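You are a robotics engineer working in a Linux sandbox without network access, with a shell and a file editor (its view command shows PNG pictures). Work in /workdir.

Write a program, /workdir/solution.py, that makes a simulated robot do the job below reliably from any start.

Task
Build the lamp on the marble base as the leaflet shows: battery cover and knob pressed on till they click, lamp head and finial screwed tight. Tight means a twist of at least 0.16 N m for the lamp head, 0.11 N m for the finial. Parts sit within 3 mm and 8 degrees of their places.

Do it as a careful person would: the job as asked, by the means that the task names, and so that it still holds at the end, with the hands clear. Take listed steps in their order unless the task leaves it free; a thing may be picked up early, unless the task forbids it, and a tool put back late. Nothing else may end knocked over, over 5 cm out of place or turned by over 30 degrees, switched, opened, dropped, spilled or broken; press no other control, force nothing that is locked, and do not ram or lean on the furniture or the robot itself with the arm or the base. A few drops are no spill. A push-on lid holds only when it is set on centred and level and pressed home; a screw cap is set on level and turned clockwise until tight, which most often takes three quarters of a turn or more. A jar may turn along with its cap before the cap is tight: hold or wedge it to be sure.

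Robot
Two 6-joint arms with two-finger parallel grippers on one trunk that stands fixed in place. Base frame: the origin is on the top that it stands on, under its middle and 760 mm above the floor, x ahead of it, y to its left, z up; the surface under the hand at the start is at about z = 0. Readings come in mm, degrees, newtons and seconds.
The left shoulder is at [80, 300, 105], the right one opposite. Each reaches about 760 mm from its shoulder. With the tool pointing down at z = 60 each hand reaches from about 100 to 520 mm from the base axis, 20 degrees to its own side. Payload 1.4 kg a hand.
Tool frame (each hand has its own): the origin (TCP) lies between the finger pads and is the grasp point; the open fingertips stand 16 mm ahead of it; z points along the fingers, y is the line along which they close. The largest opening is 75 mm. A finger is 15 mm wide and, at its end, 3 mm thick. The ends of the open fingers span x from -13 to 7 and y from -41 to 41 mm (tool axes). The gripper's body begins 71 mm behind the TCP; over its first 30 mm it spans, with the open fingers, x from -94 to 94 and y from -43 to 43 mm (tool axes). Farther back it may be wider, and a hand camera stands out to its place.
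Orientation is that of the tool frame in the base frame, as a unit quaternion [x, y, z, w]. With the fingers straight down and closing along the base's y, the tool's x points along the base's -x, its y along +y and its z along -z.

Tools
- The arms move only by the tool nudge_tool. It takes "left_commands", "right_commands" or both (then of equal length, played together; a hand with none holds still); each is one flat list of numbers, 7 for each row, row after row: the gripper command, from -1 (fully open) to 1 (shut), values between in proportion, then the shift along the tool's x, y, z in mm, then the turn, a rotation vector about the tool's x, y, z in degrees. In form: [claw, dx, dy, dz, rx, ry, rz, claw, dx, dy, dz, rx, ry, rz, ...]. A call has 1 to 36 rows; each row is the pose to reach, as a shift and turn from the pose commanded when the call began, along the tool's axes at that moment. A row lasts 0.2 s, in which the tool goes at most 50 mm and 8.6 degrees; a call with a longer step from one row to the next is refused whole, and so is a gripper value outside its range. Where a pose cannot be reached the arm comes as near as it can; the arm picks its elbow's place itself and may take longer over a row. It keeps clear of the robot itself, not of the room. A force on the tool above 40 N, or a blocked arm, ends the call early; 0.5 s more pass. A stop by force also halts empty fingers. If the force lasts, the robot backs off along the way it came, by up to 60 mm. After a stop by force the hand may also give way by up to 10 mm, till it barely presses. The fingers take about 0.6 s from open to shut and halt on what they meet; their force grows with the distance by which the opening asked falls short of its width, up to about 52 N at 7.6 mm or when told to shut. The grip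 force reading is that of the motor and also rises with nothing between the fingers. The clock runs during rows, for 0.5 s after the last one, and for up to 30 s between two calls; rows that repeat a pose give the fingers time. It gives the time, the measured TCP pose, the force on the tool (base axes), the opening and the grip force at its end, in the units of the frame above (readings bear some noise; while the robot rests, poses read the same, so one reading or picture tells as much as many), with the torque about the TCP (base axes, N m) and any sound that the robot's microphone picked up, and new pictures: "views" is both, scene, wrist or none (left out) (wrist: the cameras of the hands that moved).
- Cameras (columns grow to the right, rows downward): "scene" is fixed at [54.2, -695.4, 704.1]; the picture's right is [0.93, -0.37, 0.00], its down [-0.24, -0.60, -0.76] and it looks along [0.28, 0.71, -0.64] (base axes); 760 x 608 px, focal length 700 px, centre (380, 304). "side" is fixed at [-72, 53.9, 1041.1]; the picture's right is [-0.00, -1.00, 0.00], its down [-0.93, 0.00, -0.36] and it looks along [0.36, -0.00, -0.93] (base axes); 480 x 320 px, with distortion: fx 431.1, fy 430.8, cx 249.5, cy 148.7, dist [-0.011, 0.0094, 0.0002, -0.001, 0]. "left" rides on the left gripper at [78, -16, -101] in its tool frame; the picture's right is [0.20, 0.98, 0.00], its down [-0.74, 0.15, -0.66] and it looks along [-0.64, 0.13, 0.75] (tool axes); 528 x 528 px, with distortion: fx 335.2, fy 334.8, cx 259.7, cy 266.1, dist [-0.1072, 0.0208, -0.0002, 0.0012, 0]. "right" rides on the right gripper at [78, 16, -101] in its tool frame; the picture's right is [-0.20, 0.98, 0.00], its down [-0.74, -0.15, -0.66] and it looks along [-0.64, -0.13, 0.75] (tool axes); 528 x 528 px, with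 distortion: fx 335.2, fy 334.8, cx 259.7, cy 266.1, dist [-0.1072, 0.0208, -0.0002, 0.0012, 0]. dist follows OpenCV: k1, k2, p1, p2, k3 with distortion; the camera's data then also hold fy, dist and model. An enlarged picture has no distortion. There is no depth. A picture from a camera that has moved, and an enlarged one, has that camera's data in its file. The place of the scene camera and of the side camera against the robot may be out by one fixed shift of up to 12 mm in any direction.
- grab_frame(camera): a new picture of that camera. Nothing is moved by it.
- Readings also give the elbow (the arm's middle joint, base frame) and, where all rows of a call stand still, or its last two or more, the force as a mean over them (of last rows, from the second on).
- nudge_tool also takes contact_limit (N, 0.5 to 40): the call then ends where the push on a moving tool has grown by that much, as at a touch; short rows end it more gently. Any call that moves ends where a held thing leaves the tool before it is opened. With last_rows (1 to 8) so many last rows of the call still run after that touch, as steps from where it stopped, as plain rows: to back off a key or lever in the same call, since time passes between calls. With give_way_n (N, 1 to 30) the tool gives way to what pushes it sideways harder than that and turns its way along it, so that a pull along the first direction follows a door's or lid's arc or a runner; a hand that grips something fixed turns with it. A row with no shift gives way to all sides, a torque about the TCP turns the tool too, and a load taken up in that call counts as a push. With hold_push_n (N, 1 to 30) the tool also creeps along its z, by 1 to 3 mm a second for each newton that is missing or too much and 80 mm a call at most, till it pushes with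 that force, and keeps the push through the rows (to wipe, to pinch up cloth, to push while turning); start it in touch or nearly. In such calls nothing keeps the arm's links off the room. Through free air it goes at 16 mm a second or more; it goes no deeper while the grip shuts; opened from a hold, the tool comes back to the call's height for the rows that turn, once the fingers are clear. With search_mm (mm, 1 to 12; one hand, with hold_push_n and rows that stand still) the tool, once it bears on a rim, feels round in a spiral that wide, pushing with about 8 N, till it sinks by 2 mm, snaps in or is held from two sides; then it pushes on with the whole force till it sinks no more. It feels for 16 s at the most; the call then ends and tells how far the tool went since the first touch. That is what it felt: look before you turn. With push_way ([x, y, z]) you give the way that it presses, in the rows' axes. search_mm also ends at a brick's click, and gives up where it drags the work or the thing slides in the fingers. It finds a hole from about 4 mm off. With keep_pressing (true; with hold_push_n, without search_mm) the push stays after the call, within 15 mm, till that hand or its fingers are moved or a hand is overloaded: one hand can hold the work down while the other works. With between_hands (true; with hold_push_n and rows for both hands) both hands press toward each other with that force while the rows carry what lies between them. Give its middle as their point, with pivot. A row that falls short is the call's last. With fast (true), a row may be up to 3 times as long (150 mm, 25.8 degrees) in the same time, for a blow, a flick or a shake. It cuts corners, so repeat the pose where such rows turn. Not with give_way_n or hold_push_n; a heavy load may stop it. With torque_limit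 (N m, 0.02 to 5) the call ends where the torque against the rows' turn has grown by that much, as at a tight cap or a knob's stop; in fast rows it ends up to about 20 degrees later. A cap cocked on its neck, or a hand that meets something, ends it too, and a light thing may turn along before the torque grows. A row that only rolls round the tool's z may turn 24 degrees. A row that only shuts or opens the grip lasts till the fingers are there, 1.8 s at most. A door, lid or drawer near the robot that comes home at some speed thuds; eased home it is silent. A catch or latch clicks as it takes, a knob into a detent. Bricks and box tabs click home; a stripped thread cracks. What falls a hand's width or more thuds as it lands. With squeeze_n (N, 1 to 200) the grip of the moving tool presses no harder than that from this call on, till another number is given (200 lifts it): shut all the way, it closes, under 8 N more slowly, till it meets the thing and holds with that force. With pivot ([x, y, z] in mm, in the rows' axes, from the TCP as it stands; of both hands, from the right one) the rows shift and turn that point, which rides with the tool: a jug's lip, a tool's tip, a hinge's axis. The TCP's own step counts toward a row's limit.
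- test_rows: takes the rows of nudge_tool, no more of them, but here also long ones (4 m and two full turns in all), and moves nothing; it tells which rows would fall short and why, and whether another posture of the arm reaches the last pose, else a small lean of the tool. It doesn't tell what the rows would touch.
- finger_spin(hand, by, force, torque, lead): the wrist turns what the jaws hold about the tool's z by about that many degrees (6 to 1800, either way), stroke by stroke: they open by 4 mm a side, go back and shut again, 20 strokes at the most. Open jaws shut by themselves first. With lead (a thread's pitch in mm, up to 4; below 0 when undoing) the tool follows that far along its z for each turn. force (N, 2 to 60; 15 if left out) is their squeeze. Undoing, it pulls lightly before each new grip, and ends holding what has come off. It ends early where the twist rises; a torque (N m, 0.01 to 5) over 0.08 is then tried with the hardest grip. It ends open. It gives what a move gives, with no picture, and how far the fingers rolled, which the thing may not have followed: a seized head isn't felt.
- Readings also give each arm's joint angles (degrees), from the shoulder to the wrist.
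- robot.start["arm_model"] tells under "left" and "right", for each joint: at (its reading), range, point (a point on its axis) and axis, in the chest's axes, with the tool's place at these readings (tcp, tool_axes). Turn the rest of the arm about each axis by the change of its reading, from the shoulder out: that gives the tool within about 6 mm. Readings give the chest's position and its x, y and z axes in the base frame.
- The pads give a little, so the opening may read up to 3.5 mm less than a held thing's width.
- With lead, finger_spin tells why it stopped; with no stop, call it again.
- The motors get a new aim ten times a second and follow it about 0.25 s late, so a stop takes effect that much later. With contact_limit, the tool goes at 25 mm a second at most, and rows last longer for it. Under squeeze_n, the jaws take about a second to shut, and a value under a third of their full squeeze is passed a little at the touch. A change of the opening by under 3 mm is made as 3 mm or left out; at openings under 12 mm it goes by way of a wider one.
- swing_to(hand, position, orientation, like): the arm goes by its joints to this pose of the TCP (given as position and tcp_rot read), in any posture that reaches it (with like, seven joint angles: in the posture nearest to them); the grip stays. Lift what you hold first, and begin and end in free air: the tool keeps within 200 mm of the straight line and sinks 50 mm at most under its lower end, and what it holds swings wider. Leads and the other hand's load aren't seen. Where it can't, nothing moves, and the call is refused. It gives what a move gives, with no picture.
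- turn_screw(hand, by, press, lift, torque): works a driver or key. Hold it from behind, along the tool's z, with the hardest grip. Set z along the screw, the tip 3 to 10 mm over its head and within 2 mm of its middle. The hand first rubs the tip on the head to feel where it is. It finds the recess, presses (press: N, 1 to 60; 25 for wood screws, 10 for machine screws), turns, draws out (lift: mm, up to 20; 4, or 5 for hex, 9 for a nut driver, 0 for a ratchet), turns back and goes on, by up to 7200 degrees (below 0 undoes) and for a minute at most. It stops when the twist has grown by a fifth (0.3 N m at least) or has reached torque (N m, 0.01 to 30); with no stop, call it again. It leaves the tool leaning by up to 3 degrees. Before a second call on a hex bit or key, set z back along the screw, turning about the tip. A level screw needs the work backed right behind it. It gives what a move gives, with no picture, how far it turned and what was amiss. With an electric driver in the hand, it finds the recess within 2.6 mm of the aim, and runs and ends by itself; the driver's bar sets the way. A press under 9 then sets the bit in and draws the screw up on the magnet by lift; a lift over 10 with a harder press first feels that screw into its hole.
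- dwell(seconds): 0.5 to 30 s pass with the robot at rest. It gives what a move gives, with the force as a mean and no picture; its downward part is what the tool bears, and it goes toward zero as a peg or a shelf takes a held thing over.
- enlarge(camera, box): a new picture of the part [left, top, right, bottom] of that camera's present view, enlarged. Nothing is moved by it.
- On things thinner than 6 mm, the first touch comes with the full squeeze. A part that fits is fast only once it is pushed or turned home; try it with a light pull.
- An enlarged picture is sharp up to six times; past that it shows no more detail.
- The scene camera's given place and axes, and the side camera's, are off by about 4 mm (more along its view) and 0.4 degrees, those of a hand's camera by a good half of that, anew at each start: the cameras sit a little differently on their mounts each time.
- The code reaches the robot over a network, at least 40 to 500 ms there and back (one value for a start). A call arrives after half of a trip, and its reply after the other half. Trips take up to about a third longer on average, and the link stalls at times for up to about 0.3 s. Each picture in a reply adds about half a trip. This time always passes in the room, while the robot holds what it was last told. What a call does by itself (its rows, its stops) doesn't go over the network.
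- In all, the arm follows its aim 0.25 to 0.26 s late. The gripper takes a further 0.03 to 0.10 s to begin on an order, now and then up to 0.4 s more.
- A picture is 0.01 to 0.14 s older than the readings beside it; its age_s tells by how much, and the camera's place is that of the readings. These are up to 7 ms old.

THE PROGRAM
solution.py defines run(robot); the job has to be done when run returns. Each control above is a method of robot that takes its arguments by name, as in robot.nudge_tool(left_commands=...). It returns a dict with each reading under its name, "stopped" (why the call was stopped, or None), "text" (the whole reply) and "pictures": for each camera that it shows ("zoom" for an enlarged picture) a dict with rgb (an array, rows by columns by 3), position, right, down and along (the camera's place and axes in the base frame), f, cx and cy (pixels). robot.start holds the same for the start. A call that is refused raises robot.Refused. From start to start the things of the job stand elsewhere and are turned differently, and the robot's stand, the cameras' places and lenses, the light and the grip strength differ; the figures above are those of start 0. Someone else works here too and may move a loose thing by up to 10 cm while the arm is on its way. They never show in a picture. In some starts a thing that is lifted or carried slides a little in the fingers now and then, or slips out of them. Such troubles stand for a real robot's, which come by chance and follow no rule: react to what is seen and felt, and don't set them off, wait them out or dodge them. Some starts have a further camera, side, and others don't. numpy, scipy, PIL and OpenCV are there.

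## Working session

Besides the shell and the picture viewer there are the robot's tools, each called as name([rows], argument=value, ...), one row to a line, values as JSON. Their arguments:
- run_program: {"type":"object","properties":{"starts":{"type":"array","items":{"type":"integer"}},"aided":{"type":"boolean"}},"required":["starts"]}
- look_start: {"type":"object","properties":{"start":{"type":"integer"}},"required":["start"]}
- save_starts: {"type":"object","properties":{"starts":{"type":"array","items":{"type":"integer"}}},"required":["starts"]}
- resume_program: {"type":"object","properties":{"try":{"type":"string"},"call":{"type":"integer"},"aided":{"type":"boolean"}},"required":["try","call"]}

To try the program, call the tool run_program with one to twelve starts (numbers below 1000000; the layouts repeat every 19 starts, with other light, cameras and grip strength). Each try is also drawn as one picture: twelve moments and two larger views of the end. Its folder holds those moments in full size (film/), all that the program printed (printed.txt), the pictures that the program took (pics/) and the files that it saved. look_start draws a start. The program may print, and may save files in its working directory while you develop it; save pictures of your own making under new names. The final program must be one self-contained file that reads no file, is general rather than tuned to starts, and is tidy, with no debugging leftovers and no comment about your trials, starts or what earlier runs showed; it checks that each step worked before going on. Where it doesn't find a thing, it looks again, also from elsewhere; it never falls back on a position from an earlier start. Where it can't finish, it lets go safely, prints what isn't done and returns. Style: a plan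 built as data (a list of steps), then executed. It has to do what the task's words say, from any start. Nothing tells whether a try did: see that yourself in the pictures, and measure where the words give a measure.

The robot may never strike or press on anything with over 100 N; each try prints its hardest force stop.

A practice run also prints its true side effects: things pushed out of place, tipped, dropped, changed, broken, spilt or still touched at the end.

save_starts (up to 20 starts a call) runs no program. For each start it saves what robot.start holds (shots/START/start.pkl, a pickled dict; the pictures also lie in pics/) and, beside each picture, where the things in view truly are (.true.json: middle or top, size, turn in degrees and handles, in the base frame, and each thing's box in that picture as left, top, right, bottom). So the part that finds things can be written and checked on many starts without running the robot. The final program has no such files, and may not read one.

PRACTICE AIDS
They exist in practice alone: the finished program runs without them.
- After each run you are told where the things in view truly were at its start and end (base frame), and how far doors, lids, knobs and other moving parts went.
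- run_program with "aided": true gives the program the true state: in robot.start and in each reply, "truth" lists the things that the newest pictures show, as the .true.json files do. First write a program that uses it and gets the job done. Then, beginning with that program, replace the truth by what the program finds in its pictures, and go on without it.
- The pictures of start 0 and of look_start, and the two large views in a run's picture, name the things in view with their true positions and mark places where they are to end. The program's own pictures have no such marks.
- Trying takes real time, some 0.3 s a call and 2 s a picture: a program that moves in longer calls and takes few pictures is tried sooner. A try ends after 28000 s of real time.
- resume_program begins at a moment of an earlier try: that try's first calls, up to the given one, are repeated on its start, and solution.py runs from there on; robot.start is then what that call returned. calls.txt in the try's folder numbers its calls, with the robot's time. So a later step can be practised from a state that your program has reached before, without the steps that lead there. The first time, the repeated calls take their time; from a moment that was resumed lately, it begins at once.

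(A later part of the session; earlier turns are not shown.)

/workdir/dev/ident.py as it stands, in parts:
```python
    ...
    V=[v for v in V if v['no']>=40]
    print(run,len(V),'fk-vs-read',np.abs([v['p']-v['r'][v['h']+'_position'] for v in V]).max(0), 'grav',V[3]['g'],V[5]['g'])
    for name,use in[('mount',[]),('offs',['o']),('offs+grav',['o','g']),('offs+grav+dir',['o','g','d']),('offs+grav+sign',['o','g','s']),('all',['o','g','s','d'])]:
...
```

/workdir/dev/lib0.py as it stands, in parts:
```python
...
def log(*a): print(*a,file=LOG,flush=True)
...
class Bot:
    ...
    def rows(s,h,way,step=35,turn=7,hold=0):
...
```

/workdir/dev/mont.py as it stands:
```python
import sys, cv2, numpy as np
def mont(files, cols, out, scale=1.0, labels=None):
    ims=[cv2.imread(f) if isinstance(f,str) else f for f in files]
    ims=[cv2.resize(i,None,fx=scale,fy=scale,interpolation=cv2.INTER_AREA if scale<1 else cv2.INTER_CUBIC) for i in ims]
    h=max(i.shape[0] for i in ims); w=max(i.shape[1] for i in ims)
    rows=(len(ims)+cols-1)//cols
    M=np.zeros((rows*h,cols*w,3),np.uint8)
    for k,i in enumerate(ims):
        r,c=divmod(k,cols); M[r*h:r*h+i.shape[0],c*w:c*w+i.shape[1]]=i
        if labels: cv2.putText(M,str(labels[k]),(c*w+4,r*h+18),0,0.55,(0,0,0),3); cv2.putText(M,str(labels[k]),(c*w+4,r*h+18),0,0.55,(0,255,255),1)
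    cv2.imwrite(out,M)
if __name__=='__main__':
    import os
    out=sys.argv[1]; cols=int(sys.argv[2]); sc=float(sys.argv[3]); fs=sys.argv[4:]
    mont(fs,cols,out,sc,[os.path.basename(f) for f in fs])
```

View /workdir/dev/m.png

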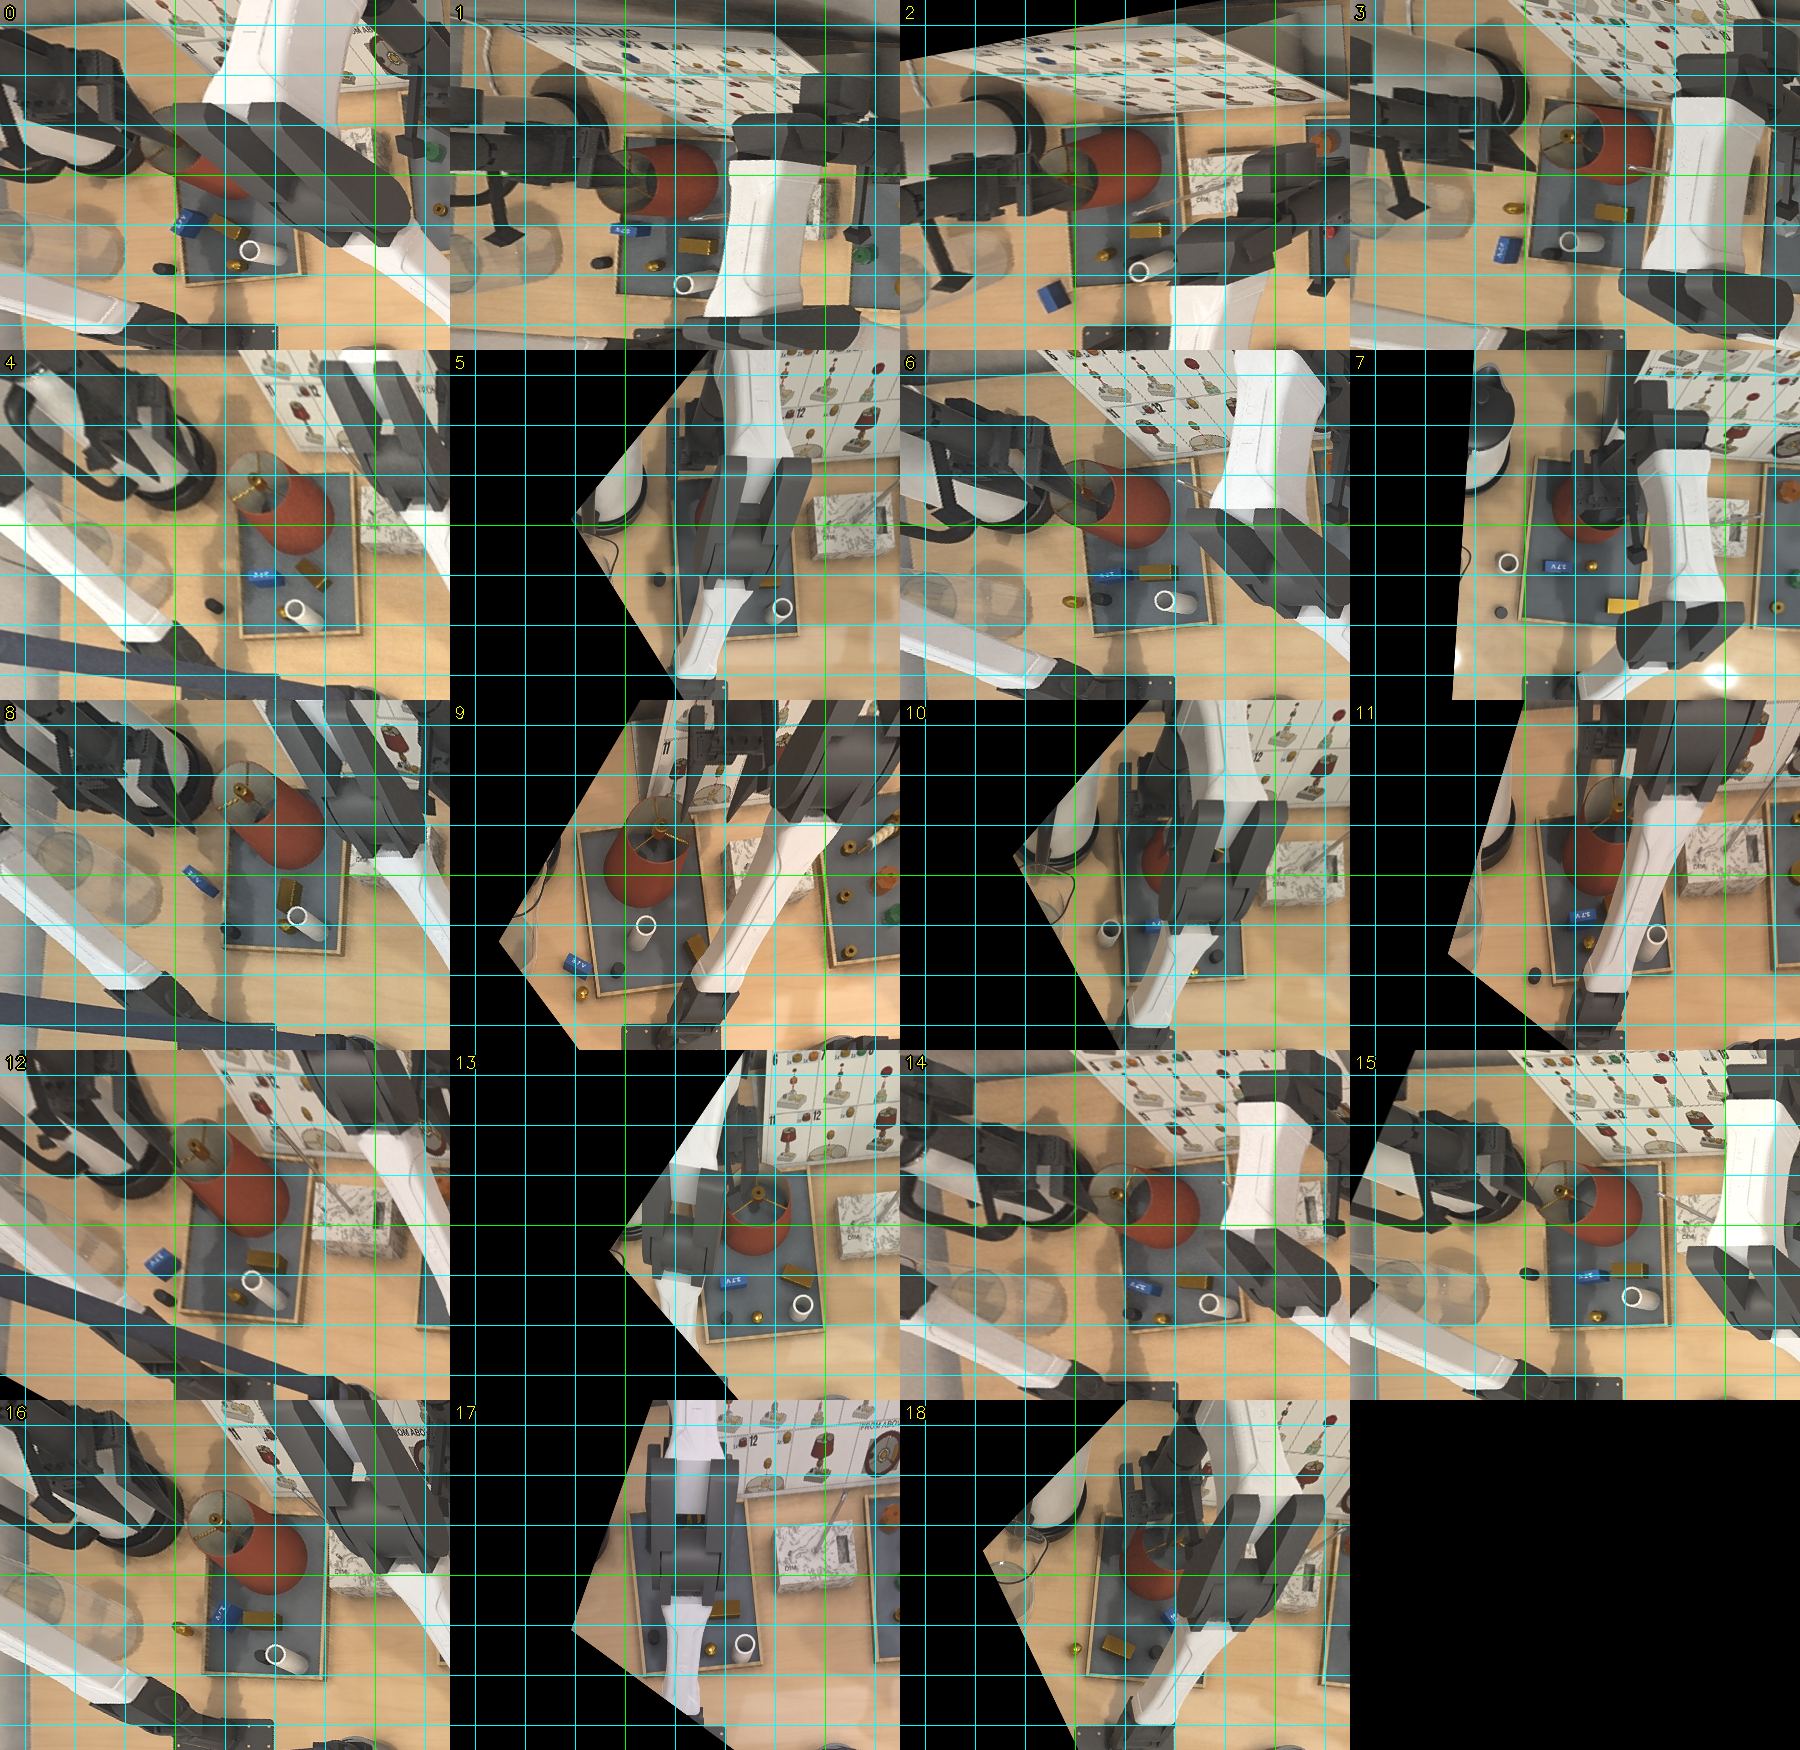

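```bash
cd /workdir; mkdir -p dev/src
cat > dev/src/00_head.py <<'E'
"""Builds the column lamp of the leaflet on its marble base.

Lengths are in mm and angles in degrees. A pose is a 4 x 4 matrix in the base frame.
"""
import itertools
from dataclasses import dataclass

import cv2
import numpy as np
from scipy.optimize import least_squares
from scipy.spatial import ConvexHull
from scipy.spatial.transform import Rotation

UP = np.array([0.0, 0.0, 1.0])


class Trouble(Exception):
    """Something did not work; the step that it belongs to may be tried again."""


# ---------------------------------------------------------------- geometry

def turn(vector):
    """The rotation matrix of a rotation vector."""
    return cv2.Rodrigues(np.radians(np.asarray(vector, float)))[0]


def turn_of(matrix):
    """The rotation vector of a rotation matrix or a pose."""
    return Rotation.from_matrix(matrix[:3, :3]).as_rotvec(degrees=True)


def pose(place=(0, 0, 0), axes=np.eye(3)):
    result = np.eye(4)
    result[:3, :3], result[:3, 3] = axes, place
    return result


def standing(place, yaw=0.0):
    return pose(place, turn([0, 0, yaw]))


def inverse(frame):
    return pose(-frame[:3, :3].T @ frame[:3, 3], frame[:3, :3].T)


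def apply(frame, points):
    return np.asarray(points, float) @ frame[:3, :3].T + frame[:3, 3]


def shifted(frame, shift):
    return pose(frame[:3, 3] + shift, frame[:3, :3])


def turned(frame, vector, pivot):
    rotation = turn(vector)
    return pose(pivot + rotation @ (frame[:3, 3] - pivot), rotation @ frame[:3, :3])


def between(first, second, share):
    rotation = turn(share * turn_of(second @ inverse(first)))
    return pose(first[:3, 3] + share * (second - first)[:3, 3], rotation @ first[:3, :3])


def hand_axes(heading, tilt):
    """Tool axes with a level closing line and the fingers tilted from straight down toward the heading."""
    return turn([0, 0, heading]) @ turn([0, -tilt, 0]) @ np.diag([-1.0, 1.0, -1.0])


def way(heading):
    return np.array([np.cos(np.radians(heading)), np.sin(np.radians(heading)), 0.0])


def heading_of(vector):
    return float(np.degrees(np.arctan2(vector[1], vector[0])))


def lean_of(frame):
    """How far the frame's z leans from the vertical."""
    return float(np.degrees(np.arccos(np.clip(frame[2, 2], -1, 1))))


def wrap(angle, period=360.0):
    return (angle + period / 2) % period - period / 2


def unit(vectors):
    return vectors / np.maximum(np.linalg.norm(vectors, axis=-1, keepdims=True), 1e-9)
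E
cat > dev/src/10_solids.py <<'E'


# ---------------------------------------------------------------- solid models

def circle(radius, z, sides=48, centre=(0, 0)):
    angles = 2 * np.pi * np.arange(sides) / sides
    return np.c_[centre[0] + radius * np.cos(angles), centre[1] + radius * np.sin(angles), np.full(sides, z)]


def lathe(profile, sides=48, centre=(0, 0)):
    """The corners of a body turned from (radius, z) pairs."""
    return np.vstack([circle(radius, z, sides, centre) for radius, z in profile])


def oblong(length, width, z, centre=(0, 0)):
    corners = [(1, 1), (-1, 1), (-1, -1), (1, -1)]
    return np.array([[centre[0] + a * length / 2, centre[1] + b * width / 2, z] for a, b in corners])


def box(length, width, bottom, top, centre=(0, 0)):
    return np.vstack([oblong(length, width, bottom, centre), oblong(length, width, top, centre)])


class Solid:
    """Convex pieces, with sample points on their edges and on the rims of their holes."""

    def __init__(self, pieces, rims=(), spacing=1.5):
        self.corners = np.vstack(pieces)
        self.radius = np.linalg.norm(self.corners[:, :2], axis=1).max()
        self.height = self.corners[:, 2].max()
        self.faces, edges = [], []
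        for corners in pieces:
            hull = ConvexHull(corners)
            self.faces.append(np.unique(hull.equations.round(5), axis=0))
            for face, neighbours in enumerate(hull.neighbors):
                for opposite, other in enumerate(neighbours):
                    normals = hull.equations[[face, other], :3]
                    if other > face and normals[0] @ normals[1] < 0.9999:
                        edges.append((*corners[np.delete(hull.simplices[face], opposite)], *normals))
        for rim, normal in rims:
            normals = np.broadcast_to(normal, rim.shape)
            edges += [(a, b, n, -n * 0) for a, b, n in zip(rim, np.roll(rim, 1, axis=0), normals)]
        samples = []
        for start, end, left, right in edges:
            count = max(1, round(np.linalg.norm(end - start) / spacing))
            samples += [(start + (end - start) * (k + 0.5) / count, (end - start) / count, left, right)
                        for k in range(count)]
        self.points, self.runs, self.left, self.right = np.array(samples).transpose(1, 0, 2)
        self.sharp = (self.left * self.right).sum(1) < 0.93

    def outline(self, eye):
        """Which samples an eye in the solid's own frame sees as edges, and which of them bound it."""
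        rays = eye - self.points
        left, right = (rays * self.left).sum(1) > 0, (rays * self.right).sum(1) > 0
        shown = np.flatnonzero((left != right) | (left & self.sharp))
        shown = shown[~self.hides(self.points[shown], eye, -0.2)]
        return shown, (left != right)[shown]

    def hides(self, points, eye, margin):
        """Whether the solid, grown by the margin, lies between each point and the eye."""
        hidden = np.zeros(len(points), bool)
        for faces in self.faces:
            start = points @ faces[:, :3].T + faces[:, 3] - margin
            rate = (eye - points) @ faces[:, :3].T + 1e-9
            crossing = -start / rate
            enters = np.where(rate < 0, crossing, 0).max(1)
            leaves = np.where(rate > 0, crossing, 1).min(1)
            hidden |= np.maximum(enters, 0) < np.minimum(leaves, 1)
        return hidden

    def distance(self, points):
        """A lower bound of each point's distance from the solid."""
        return np.min([(points @ faces[:, :3].T + faces[:, 3]).max(1) for faces in self.faces], axis=0)
E
cat > dev/src/20_chain.py <<'E'


# ---------------------------------------------------------------- kinematics

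JOINTS = [0, 1, 3, 4, 5, 6]
BACKLASH = np.array([0.15, 0.0, 0.0, 0.0, 0.1, 0.1])
HAND_MASS_CENTRE = np.array([-50.0, 0.0, -115.0])
LEVER = 150.0


class Chain:
    """An arm's kinematics, with the errors between its readings and its true pose."""

    def __init__(self, model, chest):
        self.at = np.array(model["at"], float)[JOINTS]
        self.limits = np.array(model["range"], float)[JOINTS]
        self.points = apply(chest, np.array(model["point"])[JOINTS])
        self.axes = unit(np.array(model["axis"], float)[JOINTS]) @ chest[:3, :3].T
        self.tool = chest @ pose(model["tcp"], Rotation.from_matrix(np.array(model["tool_axes"]).T).as_matrix())
        self.offsets = np.zeros(6)
        self.sag = 0.0
        self.mount = np.eye(4)

    def frames(self, q):
        """The tool's pose, and a point and the axis of every joint."""
        rotation, shift, points, axes = np.eye(3), np.zeros(3), [], []
        for point, axis, angle in zip(self.points, self.axes, q - self.at):
            points.append(rotation @ point + shift)
            axes.append(rotation @ axis)
            rotation = rotation @ turn(axis * angle)
            shift = points[-1] - rotation @ point
        return pose(shift, rotation) @ self.tool, np.array(points), np.array(axes)

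    def read_pose(self, q):
        return self.frames(q)[0]

    def jacobian(self, q, point=None):
        """The shift of a point on the tool and the tool's turn for one degree of each joint."""
        tool, points, axes = self.frames(q)
        point = tool[:3, 3] if point is None else point
        return np.vstack([np.radians(np.cross(axes, point - points)).T, axes.T])

    def error(self, q):
        """The true joint angles less the read ones: fixed offsets and the wrist's sag under the hand."""
        tool, points, axes = self.frames(q)
        levers = np.cross(apply(tool, HAND_MASS_CENTRE) - points, -UP)
        return self.offsets + self.sag * (levers * axes).sum(1) * [0, 0, 0, 0.01, 0.01, 0]

    def true_pose(self, q, slack=0.0):
        return self.read_pose(q + self.error(q) - slack)

    def solve(self, target, guess):
        """The readings at which the tool truly has the target pose, or None."""
        q = self.match(target, guess + self.offsets)
        if q is None:
            return None
        q = q - self.error(q - self.offsets)
        return q if self.room(q) > 0 else None

    def match(self, target, guess):
        q = np.array(guess, float)
        weights = np.r_[1, 1, 1, np.full(3, np.radians(LEVER))]
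        for _ in range(25):
            tool = self.read_pose(q)
            miss = weights * np.r_[(target - tool)[:3, 3], turn_of(target @ inverse(tool))]
            if np.linalg.norm(miss) < 0.02:
                return q
            slope = weights[:, None] * self.jacobian(q)
            step = np.linalg.solve(slope.T @ slope + 1e-3 * np.eye(6), slope.T @ miss)
            q += step * min(1, 35 / np.abs(step).max())
        return None

    def room(self, q):
        """How far the joints are from their ends, less what leading them against friction takes."""
        return np.minimum(q - self.limits[:, 0], self.limits[:, 1] - q).min() - 2.5

    def guess(self, target):
        """A plain posture that faces the target."""
        bearing = heading_of(apply(target, [-45, 0, -165]) - self.points[0])
        roll = wrap(heading_of(target[:3, 1]) - 90 - bearing)
        return np.array([bearing * np.sign(self.axes[0, 2]), 20, 90, 45, 90, roll * np.sign(self.axes[5] @ -self.tool[:3, 2])])
E
cat > dev/src/30_view.py <<'E'


# ---------------------------------------------------------------- pictures

class View:
    """A hand camera's picture without distortion, with the state of the arms when it was taken."""

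    def __init__(self, picture, state, states):
        self.state, self.states = state, states
        self.focal = np.array([picture["f"], picture.get("fy", picture["f"])], float)
        self.centre = np.array([picture["cx"], picture["cy"]]) - 0.5
        self.rgb = np.ascontiguousarray(picture["rgb"])
        if picture.get("dist") is not None:
            lens = np.array([[self.focal[0], 0, self.centre[0]], [0, self.focal[1], self.centre[1]], [0, 0, 1]])
            maps = cv2.initUndistortRectifyMap(lens, np.array(picture["dist"]), None, lens,
                                               self.rgb.shape[1::-1], cv2.CV_32FC1)
            self.rgb = cv2.remap(self.rgb, *maps, cv2.INTER_CUBIC, borderMode=cv2.BORDER_REPLICATE)
        axes = Rotation.from_matrix(np.c_[picture["right"], picture["down"], picture["along"]]).as_matrix()
        self.on_tool = inverse(state.chain.read_pose(state.q)) @ pose(picture["position"], axes)
        self.tones = np.log(self.rgb.astype(np.float32) + 25)
        self.blurred = {}
        self.place()

    def place(self):
        """Sets the camera's pose from the arm's present calibration."""
        self.pose = self.state.tool() @ self.state.chain.mount @ self.on_tool

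    @property
    def eye(self):
        return self.pose[:3, 3]

    def project(self, points):
        local = (points - self.eye) @ self.pose[:3, :3]
        return self.centre + self.focal * local[..., :2] / np.maximum(local[..., 2:], 1.0)

    def rays(self, pixels):
        plane = (pixels - self.centre) / self.focal
        return unit(np.concatenate([plane, np.ones_like(plane[..., :1])], axis=-1)) @ self.pose[:3, :3].T

    def inside(self, pixels, border=3):
        return ((pixels > border) & (pixels < np.array(self.rgb.shape[1::-1]) - 1 - border)).all(-1)

    def sees(self, points, others=(), margin=1.0):
        """Whether each point is in the picture and not behind a hand or one of the placed solids."""
        seen = self.inside(self.project(points)) & ((points - self.eye) @ self.pose[:3, 2] > 20)
        for solid, frame in [body for state in self.states for body in state.bodies()] + list(others):
            back = inverse(frame)
            seen[seen] = ~solid.hides(apply(back, points[seen]), apply(back, self.eye), margin)
        return seen

    def slopes(self, blur):
        """The gradients of the three colours at that blur, scaled so that a step reads its height."""
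        blur = 0.8 * 1.4 ** max(0, round(np.log(blur / 0.8) / np.log(1.4)))
        if blur not in self.blurred:
            smooth = cv2.GaussianBlur(self.tones, (0, 0), blur)
            scale = 2.5 * np.hypot(blur, 0.8) / 2
            self.blurred = {blur: [cv2.Sobel(smooth, -1, *order, ksize=1, scale=scale) for order in ((1, 0), (0, 1))]}
        return self.blurred[blur]

    def edge(self, pixels, normals, blur):
        """The height of the colour step across the normals at the pixels, less the step along them."""
        across, down = (sample(image, pixels) for image in self.slopes(blur))
        x, y = normals[..., :1].astype(np.float32), normals[..., 1:].astype(np.float32)
        through, along = across * x + down * y, down * x - across * y
        return np.maximum(np.sqrt((through ** 2).mean(-1)) - np.sqrt((along ** 2).mean(-1)), 0)


def sample(image, pixels):
    """The image's values at a table of pixel positions."""
    return cv2.remap(image, pixels.astype(np.float32), None, cv2.INTER_LINEAR, borderMode=cv2.BORDER_REPLICATE)
E
cat > dev/src/25_hand.py <<'E'


# ---------------------------------------------------------------- the hand's shape

FINGER_OUTLINE = [(6.5, 16, 3), (-5, 16, 3), (-52, -32, 19), (-60, -58, 27), (6.5, -58, 27)]
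FINGER_HEEL = [(-50, -32, 19), (-94, -46, 24), (-94, -71, 27), (6.5, -71, 27), (6.5, -50, 25)]
FINGERS = {
    sign: Solid([np.array([[x, sign * y, z] for x, z, thick in outline for y in (0, thick)])
                 for outline in (FINGER_OUTLINE, FINGER_HEEL)], spacing=5)
    for sign in (1, -1)}
PALM = Solid([box(101, 82, -88, -64, (-43.5, 0)), lathe([(29, -195), (29, -88)], 12, (-45, 0)),
              box(60, 60, -205, -133, (-113, 0))], spacing=10)


@dataclass
class ArmState:
    """What an arm read at one moment."""
    chain: Chain
    q: np.ndarray
    slack: np.ndarray
    opening: float

    def tool(self):
        return self.chain.true_pose(self.q, self.slack)

    def bodies(self):
        return hand_bodies(self.tool(), self.opening)


def hand_bodies(tool, opening):
    return [(PALM, tool)] + [(FINGERS[sign], tool @ pose([0, sign * opening / 2, 0])) for sign in FINGERS]
E
cat > dev/src/40_calib.py <<'E'


# ---------------------------------------------------------------- calibration

OFFSET_SPREAD, MOUNT_SHIFT_SPREAD, MOUNT_TURN_SPREAD = 2.0, 2.0, 0.25
USUAL_SAG, SAG_SPREAD = 0.35, 0.2


def track_features(views):
    """Rows of (view, track, column, row) for the features that several views share."""
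    finder, matcher, found = cv2.SIFT_create(contrastThreshold=0.02), cv2.BFMatcher(), []
    for view in views:
        keys, marks = finder.detectAndCompute(cv2.cvtColor(view.rgb, cv2.COLOR_RGB2GRAY), None)
        pixels = np.array([key.pt for key in keys]) - 0.25
        free = view.sees(view.eye + 500 * view.rays(pixels), margin=5)
        found.append((pixels[free], marks[free]))
    leader = {}

    def lead(feature):
        while leader.setdefault(feature, feature) != feature:
            feature = leader[feature]
        return feature

    for a, b in itertools.combinations(range(len(views)), 2):
        if min(len(found[a][0]), len(found[b][0])) < 15:
            continue
        pairs = np.array([(best.queryIdx, best.trainIdx) for best, second in
                          matcher.knnMatch(found[a][1], found[b][1], k=2) if best.distance < 0.72 * second.distance])
        if len(pairs) < 15:
            continue
        planes = [(found[k][0][pairs[:, side]] - views[k].centre) / views[k].focal for side, k in enumerate((a, b))]
        agree = cv2.findEssentialMat(*planes, np.eye(3), cv2.RANSAC, 0.999, 0.002)[1]
        if agree is not None and agree.sum() >= 12:
            for first, second in pairs[agree[:, 0] > 0]:
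                leader[lead((a, first))] = lead((b, second))
    groups = {}
    for feature in list(leader):
        groups.setdefault(lead(feature), []).append(feature)
    tracks = [group for group in groups.values() if len(group) >= 3 and len({v for v, _ in group}) == len(group)]
    return np.array([(v, number, *found[v][0][k]) for number, group in enumerate(tracks) for v, k in group])


def ray_misses(views, rows):
    """By how many pixels each feature's ray misses the point where the rays of its track meet."""
    view, track = rows[:, 0].astype(int), np.unique(rows[:, 1], return_inverse=True)[1]
    eyes, rays = np.array([v.eye for v in views])[view], np.zeros((len(rows), 3))
    for number, v in enumerate(views):
        rays[view == number] = v.rays(rows[view == number, 2:])
    across = np.eye(3) - rays[:, :, None] * rays[:, None, :]
    matrix, vector = np.tile(1e-6 * np.eye(3), (track.max() + 1, 1, 1)), np.zeros((track.max() + 1, 3, 1))
    np.add.at(matrix, track, across)
    np.add.at(vector, track, across @ eyes[:, :, None])
    points = np.linalg.solve(matrix, vector)[track, :, 0]
    return (unit(points - eyes) - rays) * views[0].focal[0]
E
cat > dev/load.py <<'E'
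import glob,pickle,sys,time
src=''.join(open(f).read() for f in sorted(glob.glob('/workdir/dev/src/*.py')))
open('/workdir/dev/all.py','w').write(src)
sys.path.insert(0,'/workdir/dev')
from all import *
from mont import mont
np.set_printoptions(precision=2,suppress=True,linewidth=200)
def draw(view,items,scale=1,others=(),img=None):
    im=cv2.resize(view.rgb[...,::-1],None,fx=scale,fy=scale,interpolation=cv2.INTER_CUBIC) if img is None else img
    for solid,frame,col in items:
        idx,sil=solid.outline(apply(inverse(frame),view.eye));P=apply(frame,solid.points[idx])
        ok=((P-view.eye)@view.pose[:3,2]>15) if others is None else view.sees(P,others)
        for u in view.project(P[ok]):
            if np.abs(u).max()<3000: cv2.circle(im,tuple(((u+.5)*scale*16-8).astype(int)),8,col,-1,cv2.LINE_AA,4)
    return im
E
cat > dev/t1.py <<'E'
from load import *
def load006(run):
    start,D=pickle.load(open(run+'/data.pkl','rb'))
    chest=pose([0,0,105]);ch={h:Chain(start['arm_model'][h],chest) for h in('left','right')}
    prev={h:ch[h].at for h in ch};sl={h:np.zeros(6) for h in ch};V=[]
    for h,r in D:
        q=np.array(r[h+'_joint angles'])[JOINTS];sl[h]=np.clip(sl[h]+q-prev[h],-BACKLASH,BACKLASH);prev[h]=q
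        st=ArmState(ch[h],q,sl[h],75);V.append(View(r['pictures'][h],st,[st]))
    return start,D,ch,V
if __name__=='__main__':
    start,D,ch,V=load006('../runs/006_start5')
    for h in ch:
        for T in(pose([300,0,100],hand_axes(20,30)),pose([200,-100 if h=='right' else 100,20],hand_axes(100 if h=='right' else -100,10))):print(ch[h].guess(T),ch[h].solve(T,ch[h].guess(T)))
    ims=[draw(v,[(s,f,(0,255,0)) for s,f in v.state.bodies()],1.5,None) for v in(V[3],V[30])]
    mont(ims,2,'m.png')
    t=time.time();rows=track_features(V[::2]);print(time.time()-t,rows.shape);t=time.time();m=ray_misses(V[::2],rows);print(time.time()-t,np.percentile(np.linalg.norm(m,axis=1),[50,90,99]))
E
cd dev; python3 t1.py
```

```text
[57.7 20.  90.  45.  90.  77.7] [ 57.92  20.27  86.5   66.35 119.27  76.12]
[ 57.49  20.    90.    45.    90.   -42.51] [ 57.3   -0.99 129.15  44.46  83.24 -42.26]
[55.07 20.   90.   45.   90.   35.07] [ 55.21   9.78 101.33  43.65 106.76  31.44]
[ 57.49  20.    90.    45.    90.   -42.51] [ 57.32  -1.02 129.18  44.46  83.24 -42.24]
10.135411977767944 (1720, 4)
0.0018362998962402344 [  4.41  11.57 130.75]
```

View /workdir/dev/m.png

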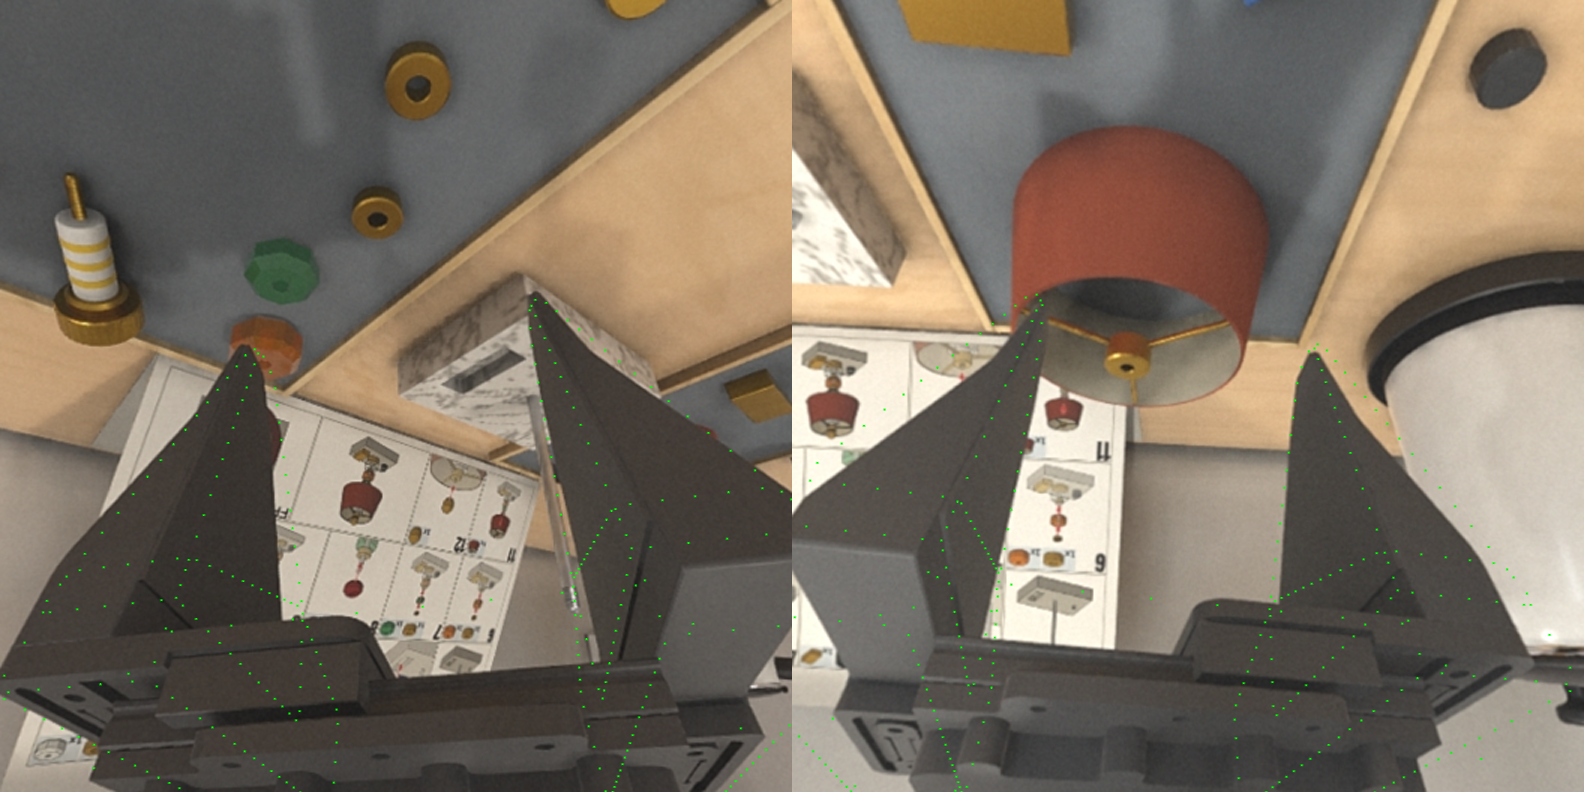

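```bash
cd /workdir && ls -la . dev dev/src runs && wc -l dev/src/*
```

```text
.:
total 36
drwxr-xr-x  7 agent agent 4096 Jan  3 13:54 .
drwxr-xr-x 22 root  root  4096 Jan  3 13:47 ..
drwxr-xr-x  3 agent agent 4096 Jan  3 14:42 dev
drwxr-xr-x  2 agent agent 4096 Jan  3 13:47 pics
drwxr-xr-x 10 agent agent 4096 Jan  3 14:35 runs
drwxr-xr-x 21 agent agent 4096 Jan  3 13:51 shots
-rw-r--r--  1 agent agent 4253 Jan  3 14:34 solution.py
drwxr-xr-x  3 agent agent 4096 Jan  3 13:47 start0

dev:
total 9228
drwxr-xr-x 3 agent agent    4096 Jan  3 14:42 .
drwxr-xr-x 7 agent agent    4096 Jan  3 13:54 ..
-rw-r--r-- 1 agent agent   17123 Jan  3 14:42 all.py
-rw-r--r-- 1 agent agent    2533 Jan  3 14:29 ident.py
-rw-r--r-- 1 agent agent    1560 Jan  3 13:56 kin.py
-rw-r--r-- 1 agent agent    1764 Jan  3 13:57 lib0.py
-rw-r--r-- 1 agent agent     833 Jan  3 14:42 load.py
-rw-r--r-- 1 agent agent 1515577 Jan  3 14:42 m.png
-rw-r--r-- 1 agent agent 4278121 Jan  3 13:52 m1.png
-rw-r--r-- 1 agent agent 2112433 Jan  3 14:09 m2.png
-rw-r--r-- 1 agent agent 1464416 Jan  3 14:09 m3.png
-rw-r--r-- 1 agent agent     866 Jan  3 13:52 mont.py
-rw-r--r-- 1 agent agent    5400 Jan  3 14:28 sfm.py
drwxr-xr-x 2 agent agent    4096 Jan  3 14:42 src
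-rw-r--r-- 1 agent agent    1069 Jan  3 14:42 t1.py

dev/src:
total 32
drwxr-xr-x 2 agent agent 4096 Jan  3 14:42 .
drwxr-xr-x 3 agent agent 4096 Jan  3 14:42 ..
-rw-r--r-- 1 agent agent 2446 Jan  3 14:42 00_head.py
-rw-r--r-- 1 agent agent 3553 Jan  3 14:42 10_solids.py
-rw-r--r-- 1 agent agent 3625 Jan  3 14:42 20_chain.py
-rw-r--r-- 1 agent agent 1081 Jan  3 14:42 25_hand.py
-rw-r--r-- 1 agent agent 3690 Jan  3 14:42 30_view.py
-rw-r--r-- 1 agent agent 2728 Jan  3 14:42 40_calib.py

runs:
total 40
drwxr-xr-x 10 agent agent 4096 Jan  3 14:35 .
drwxr-xr-x  7 agent agent 4096 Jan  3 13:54 ..
drwxr-xr-x  3 agent agent 4096 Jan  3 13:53 002_start5
drwxr-xr-x  4 agent agent 4096 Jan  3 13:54 003_start5
drwxr-xr-x  4 agent agent 4096 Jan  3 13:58 004_start5
drwxr-xr-x  4 agent agent 4096 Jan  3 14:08 005_start5
drwxr-xr-x  4 agent agent 4096 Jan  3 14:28 006_start0
drwxr-xr-x  4 agent agent 4096 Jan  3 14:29 006_start5
drwxr-xr-x  4 agent agent 4096 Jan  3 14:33 007_start5
drwxr-xr-x  4 agent agent 4096 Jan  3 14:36 008_start5
   88 dev/src/00_head.py
   73 dev/src/10_solids.py
   81 dev/src/20_chain.py
   31 dev/src/25_hand.py
   70 dev/src/30_view.py
   54 dev/src/40_calib.py
  397 total
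```

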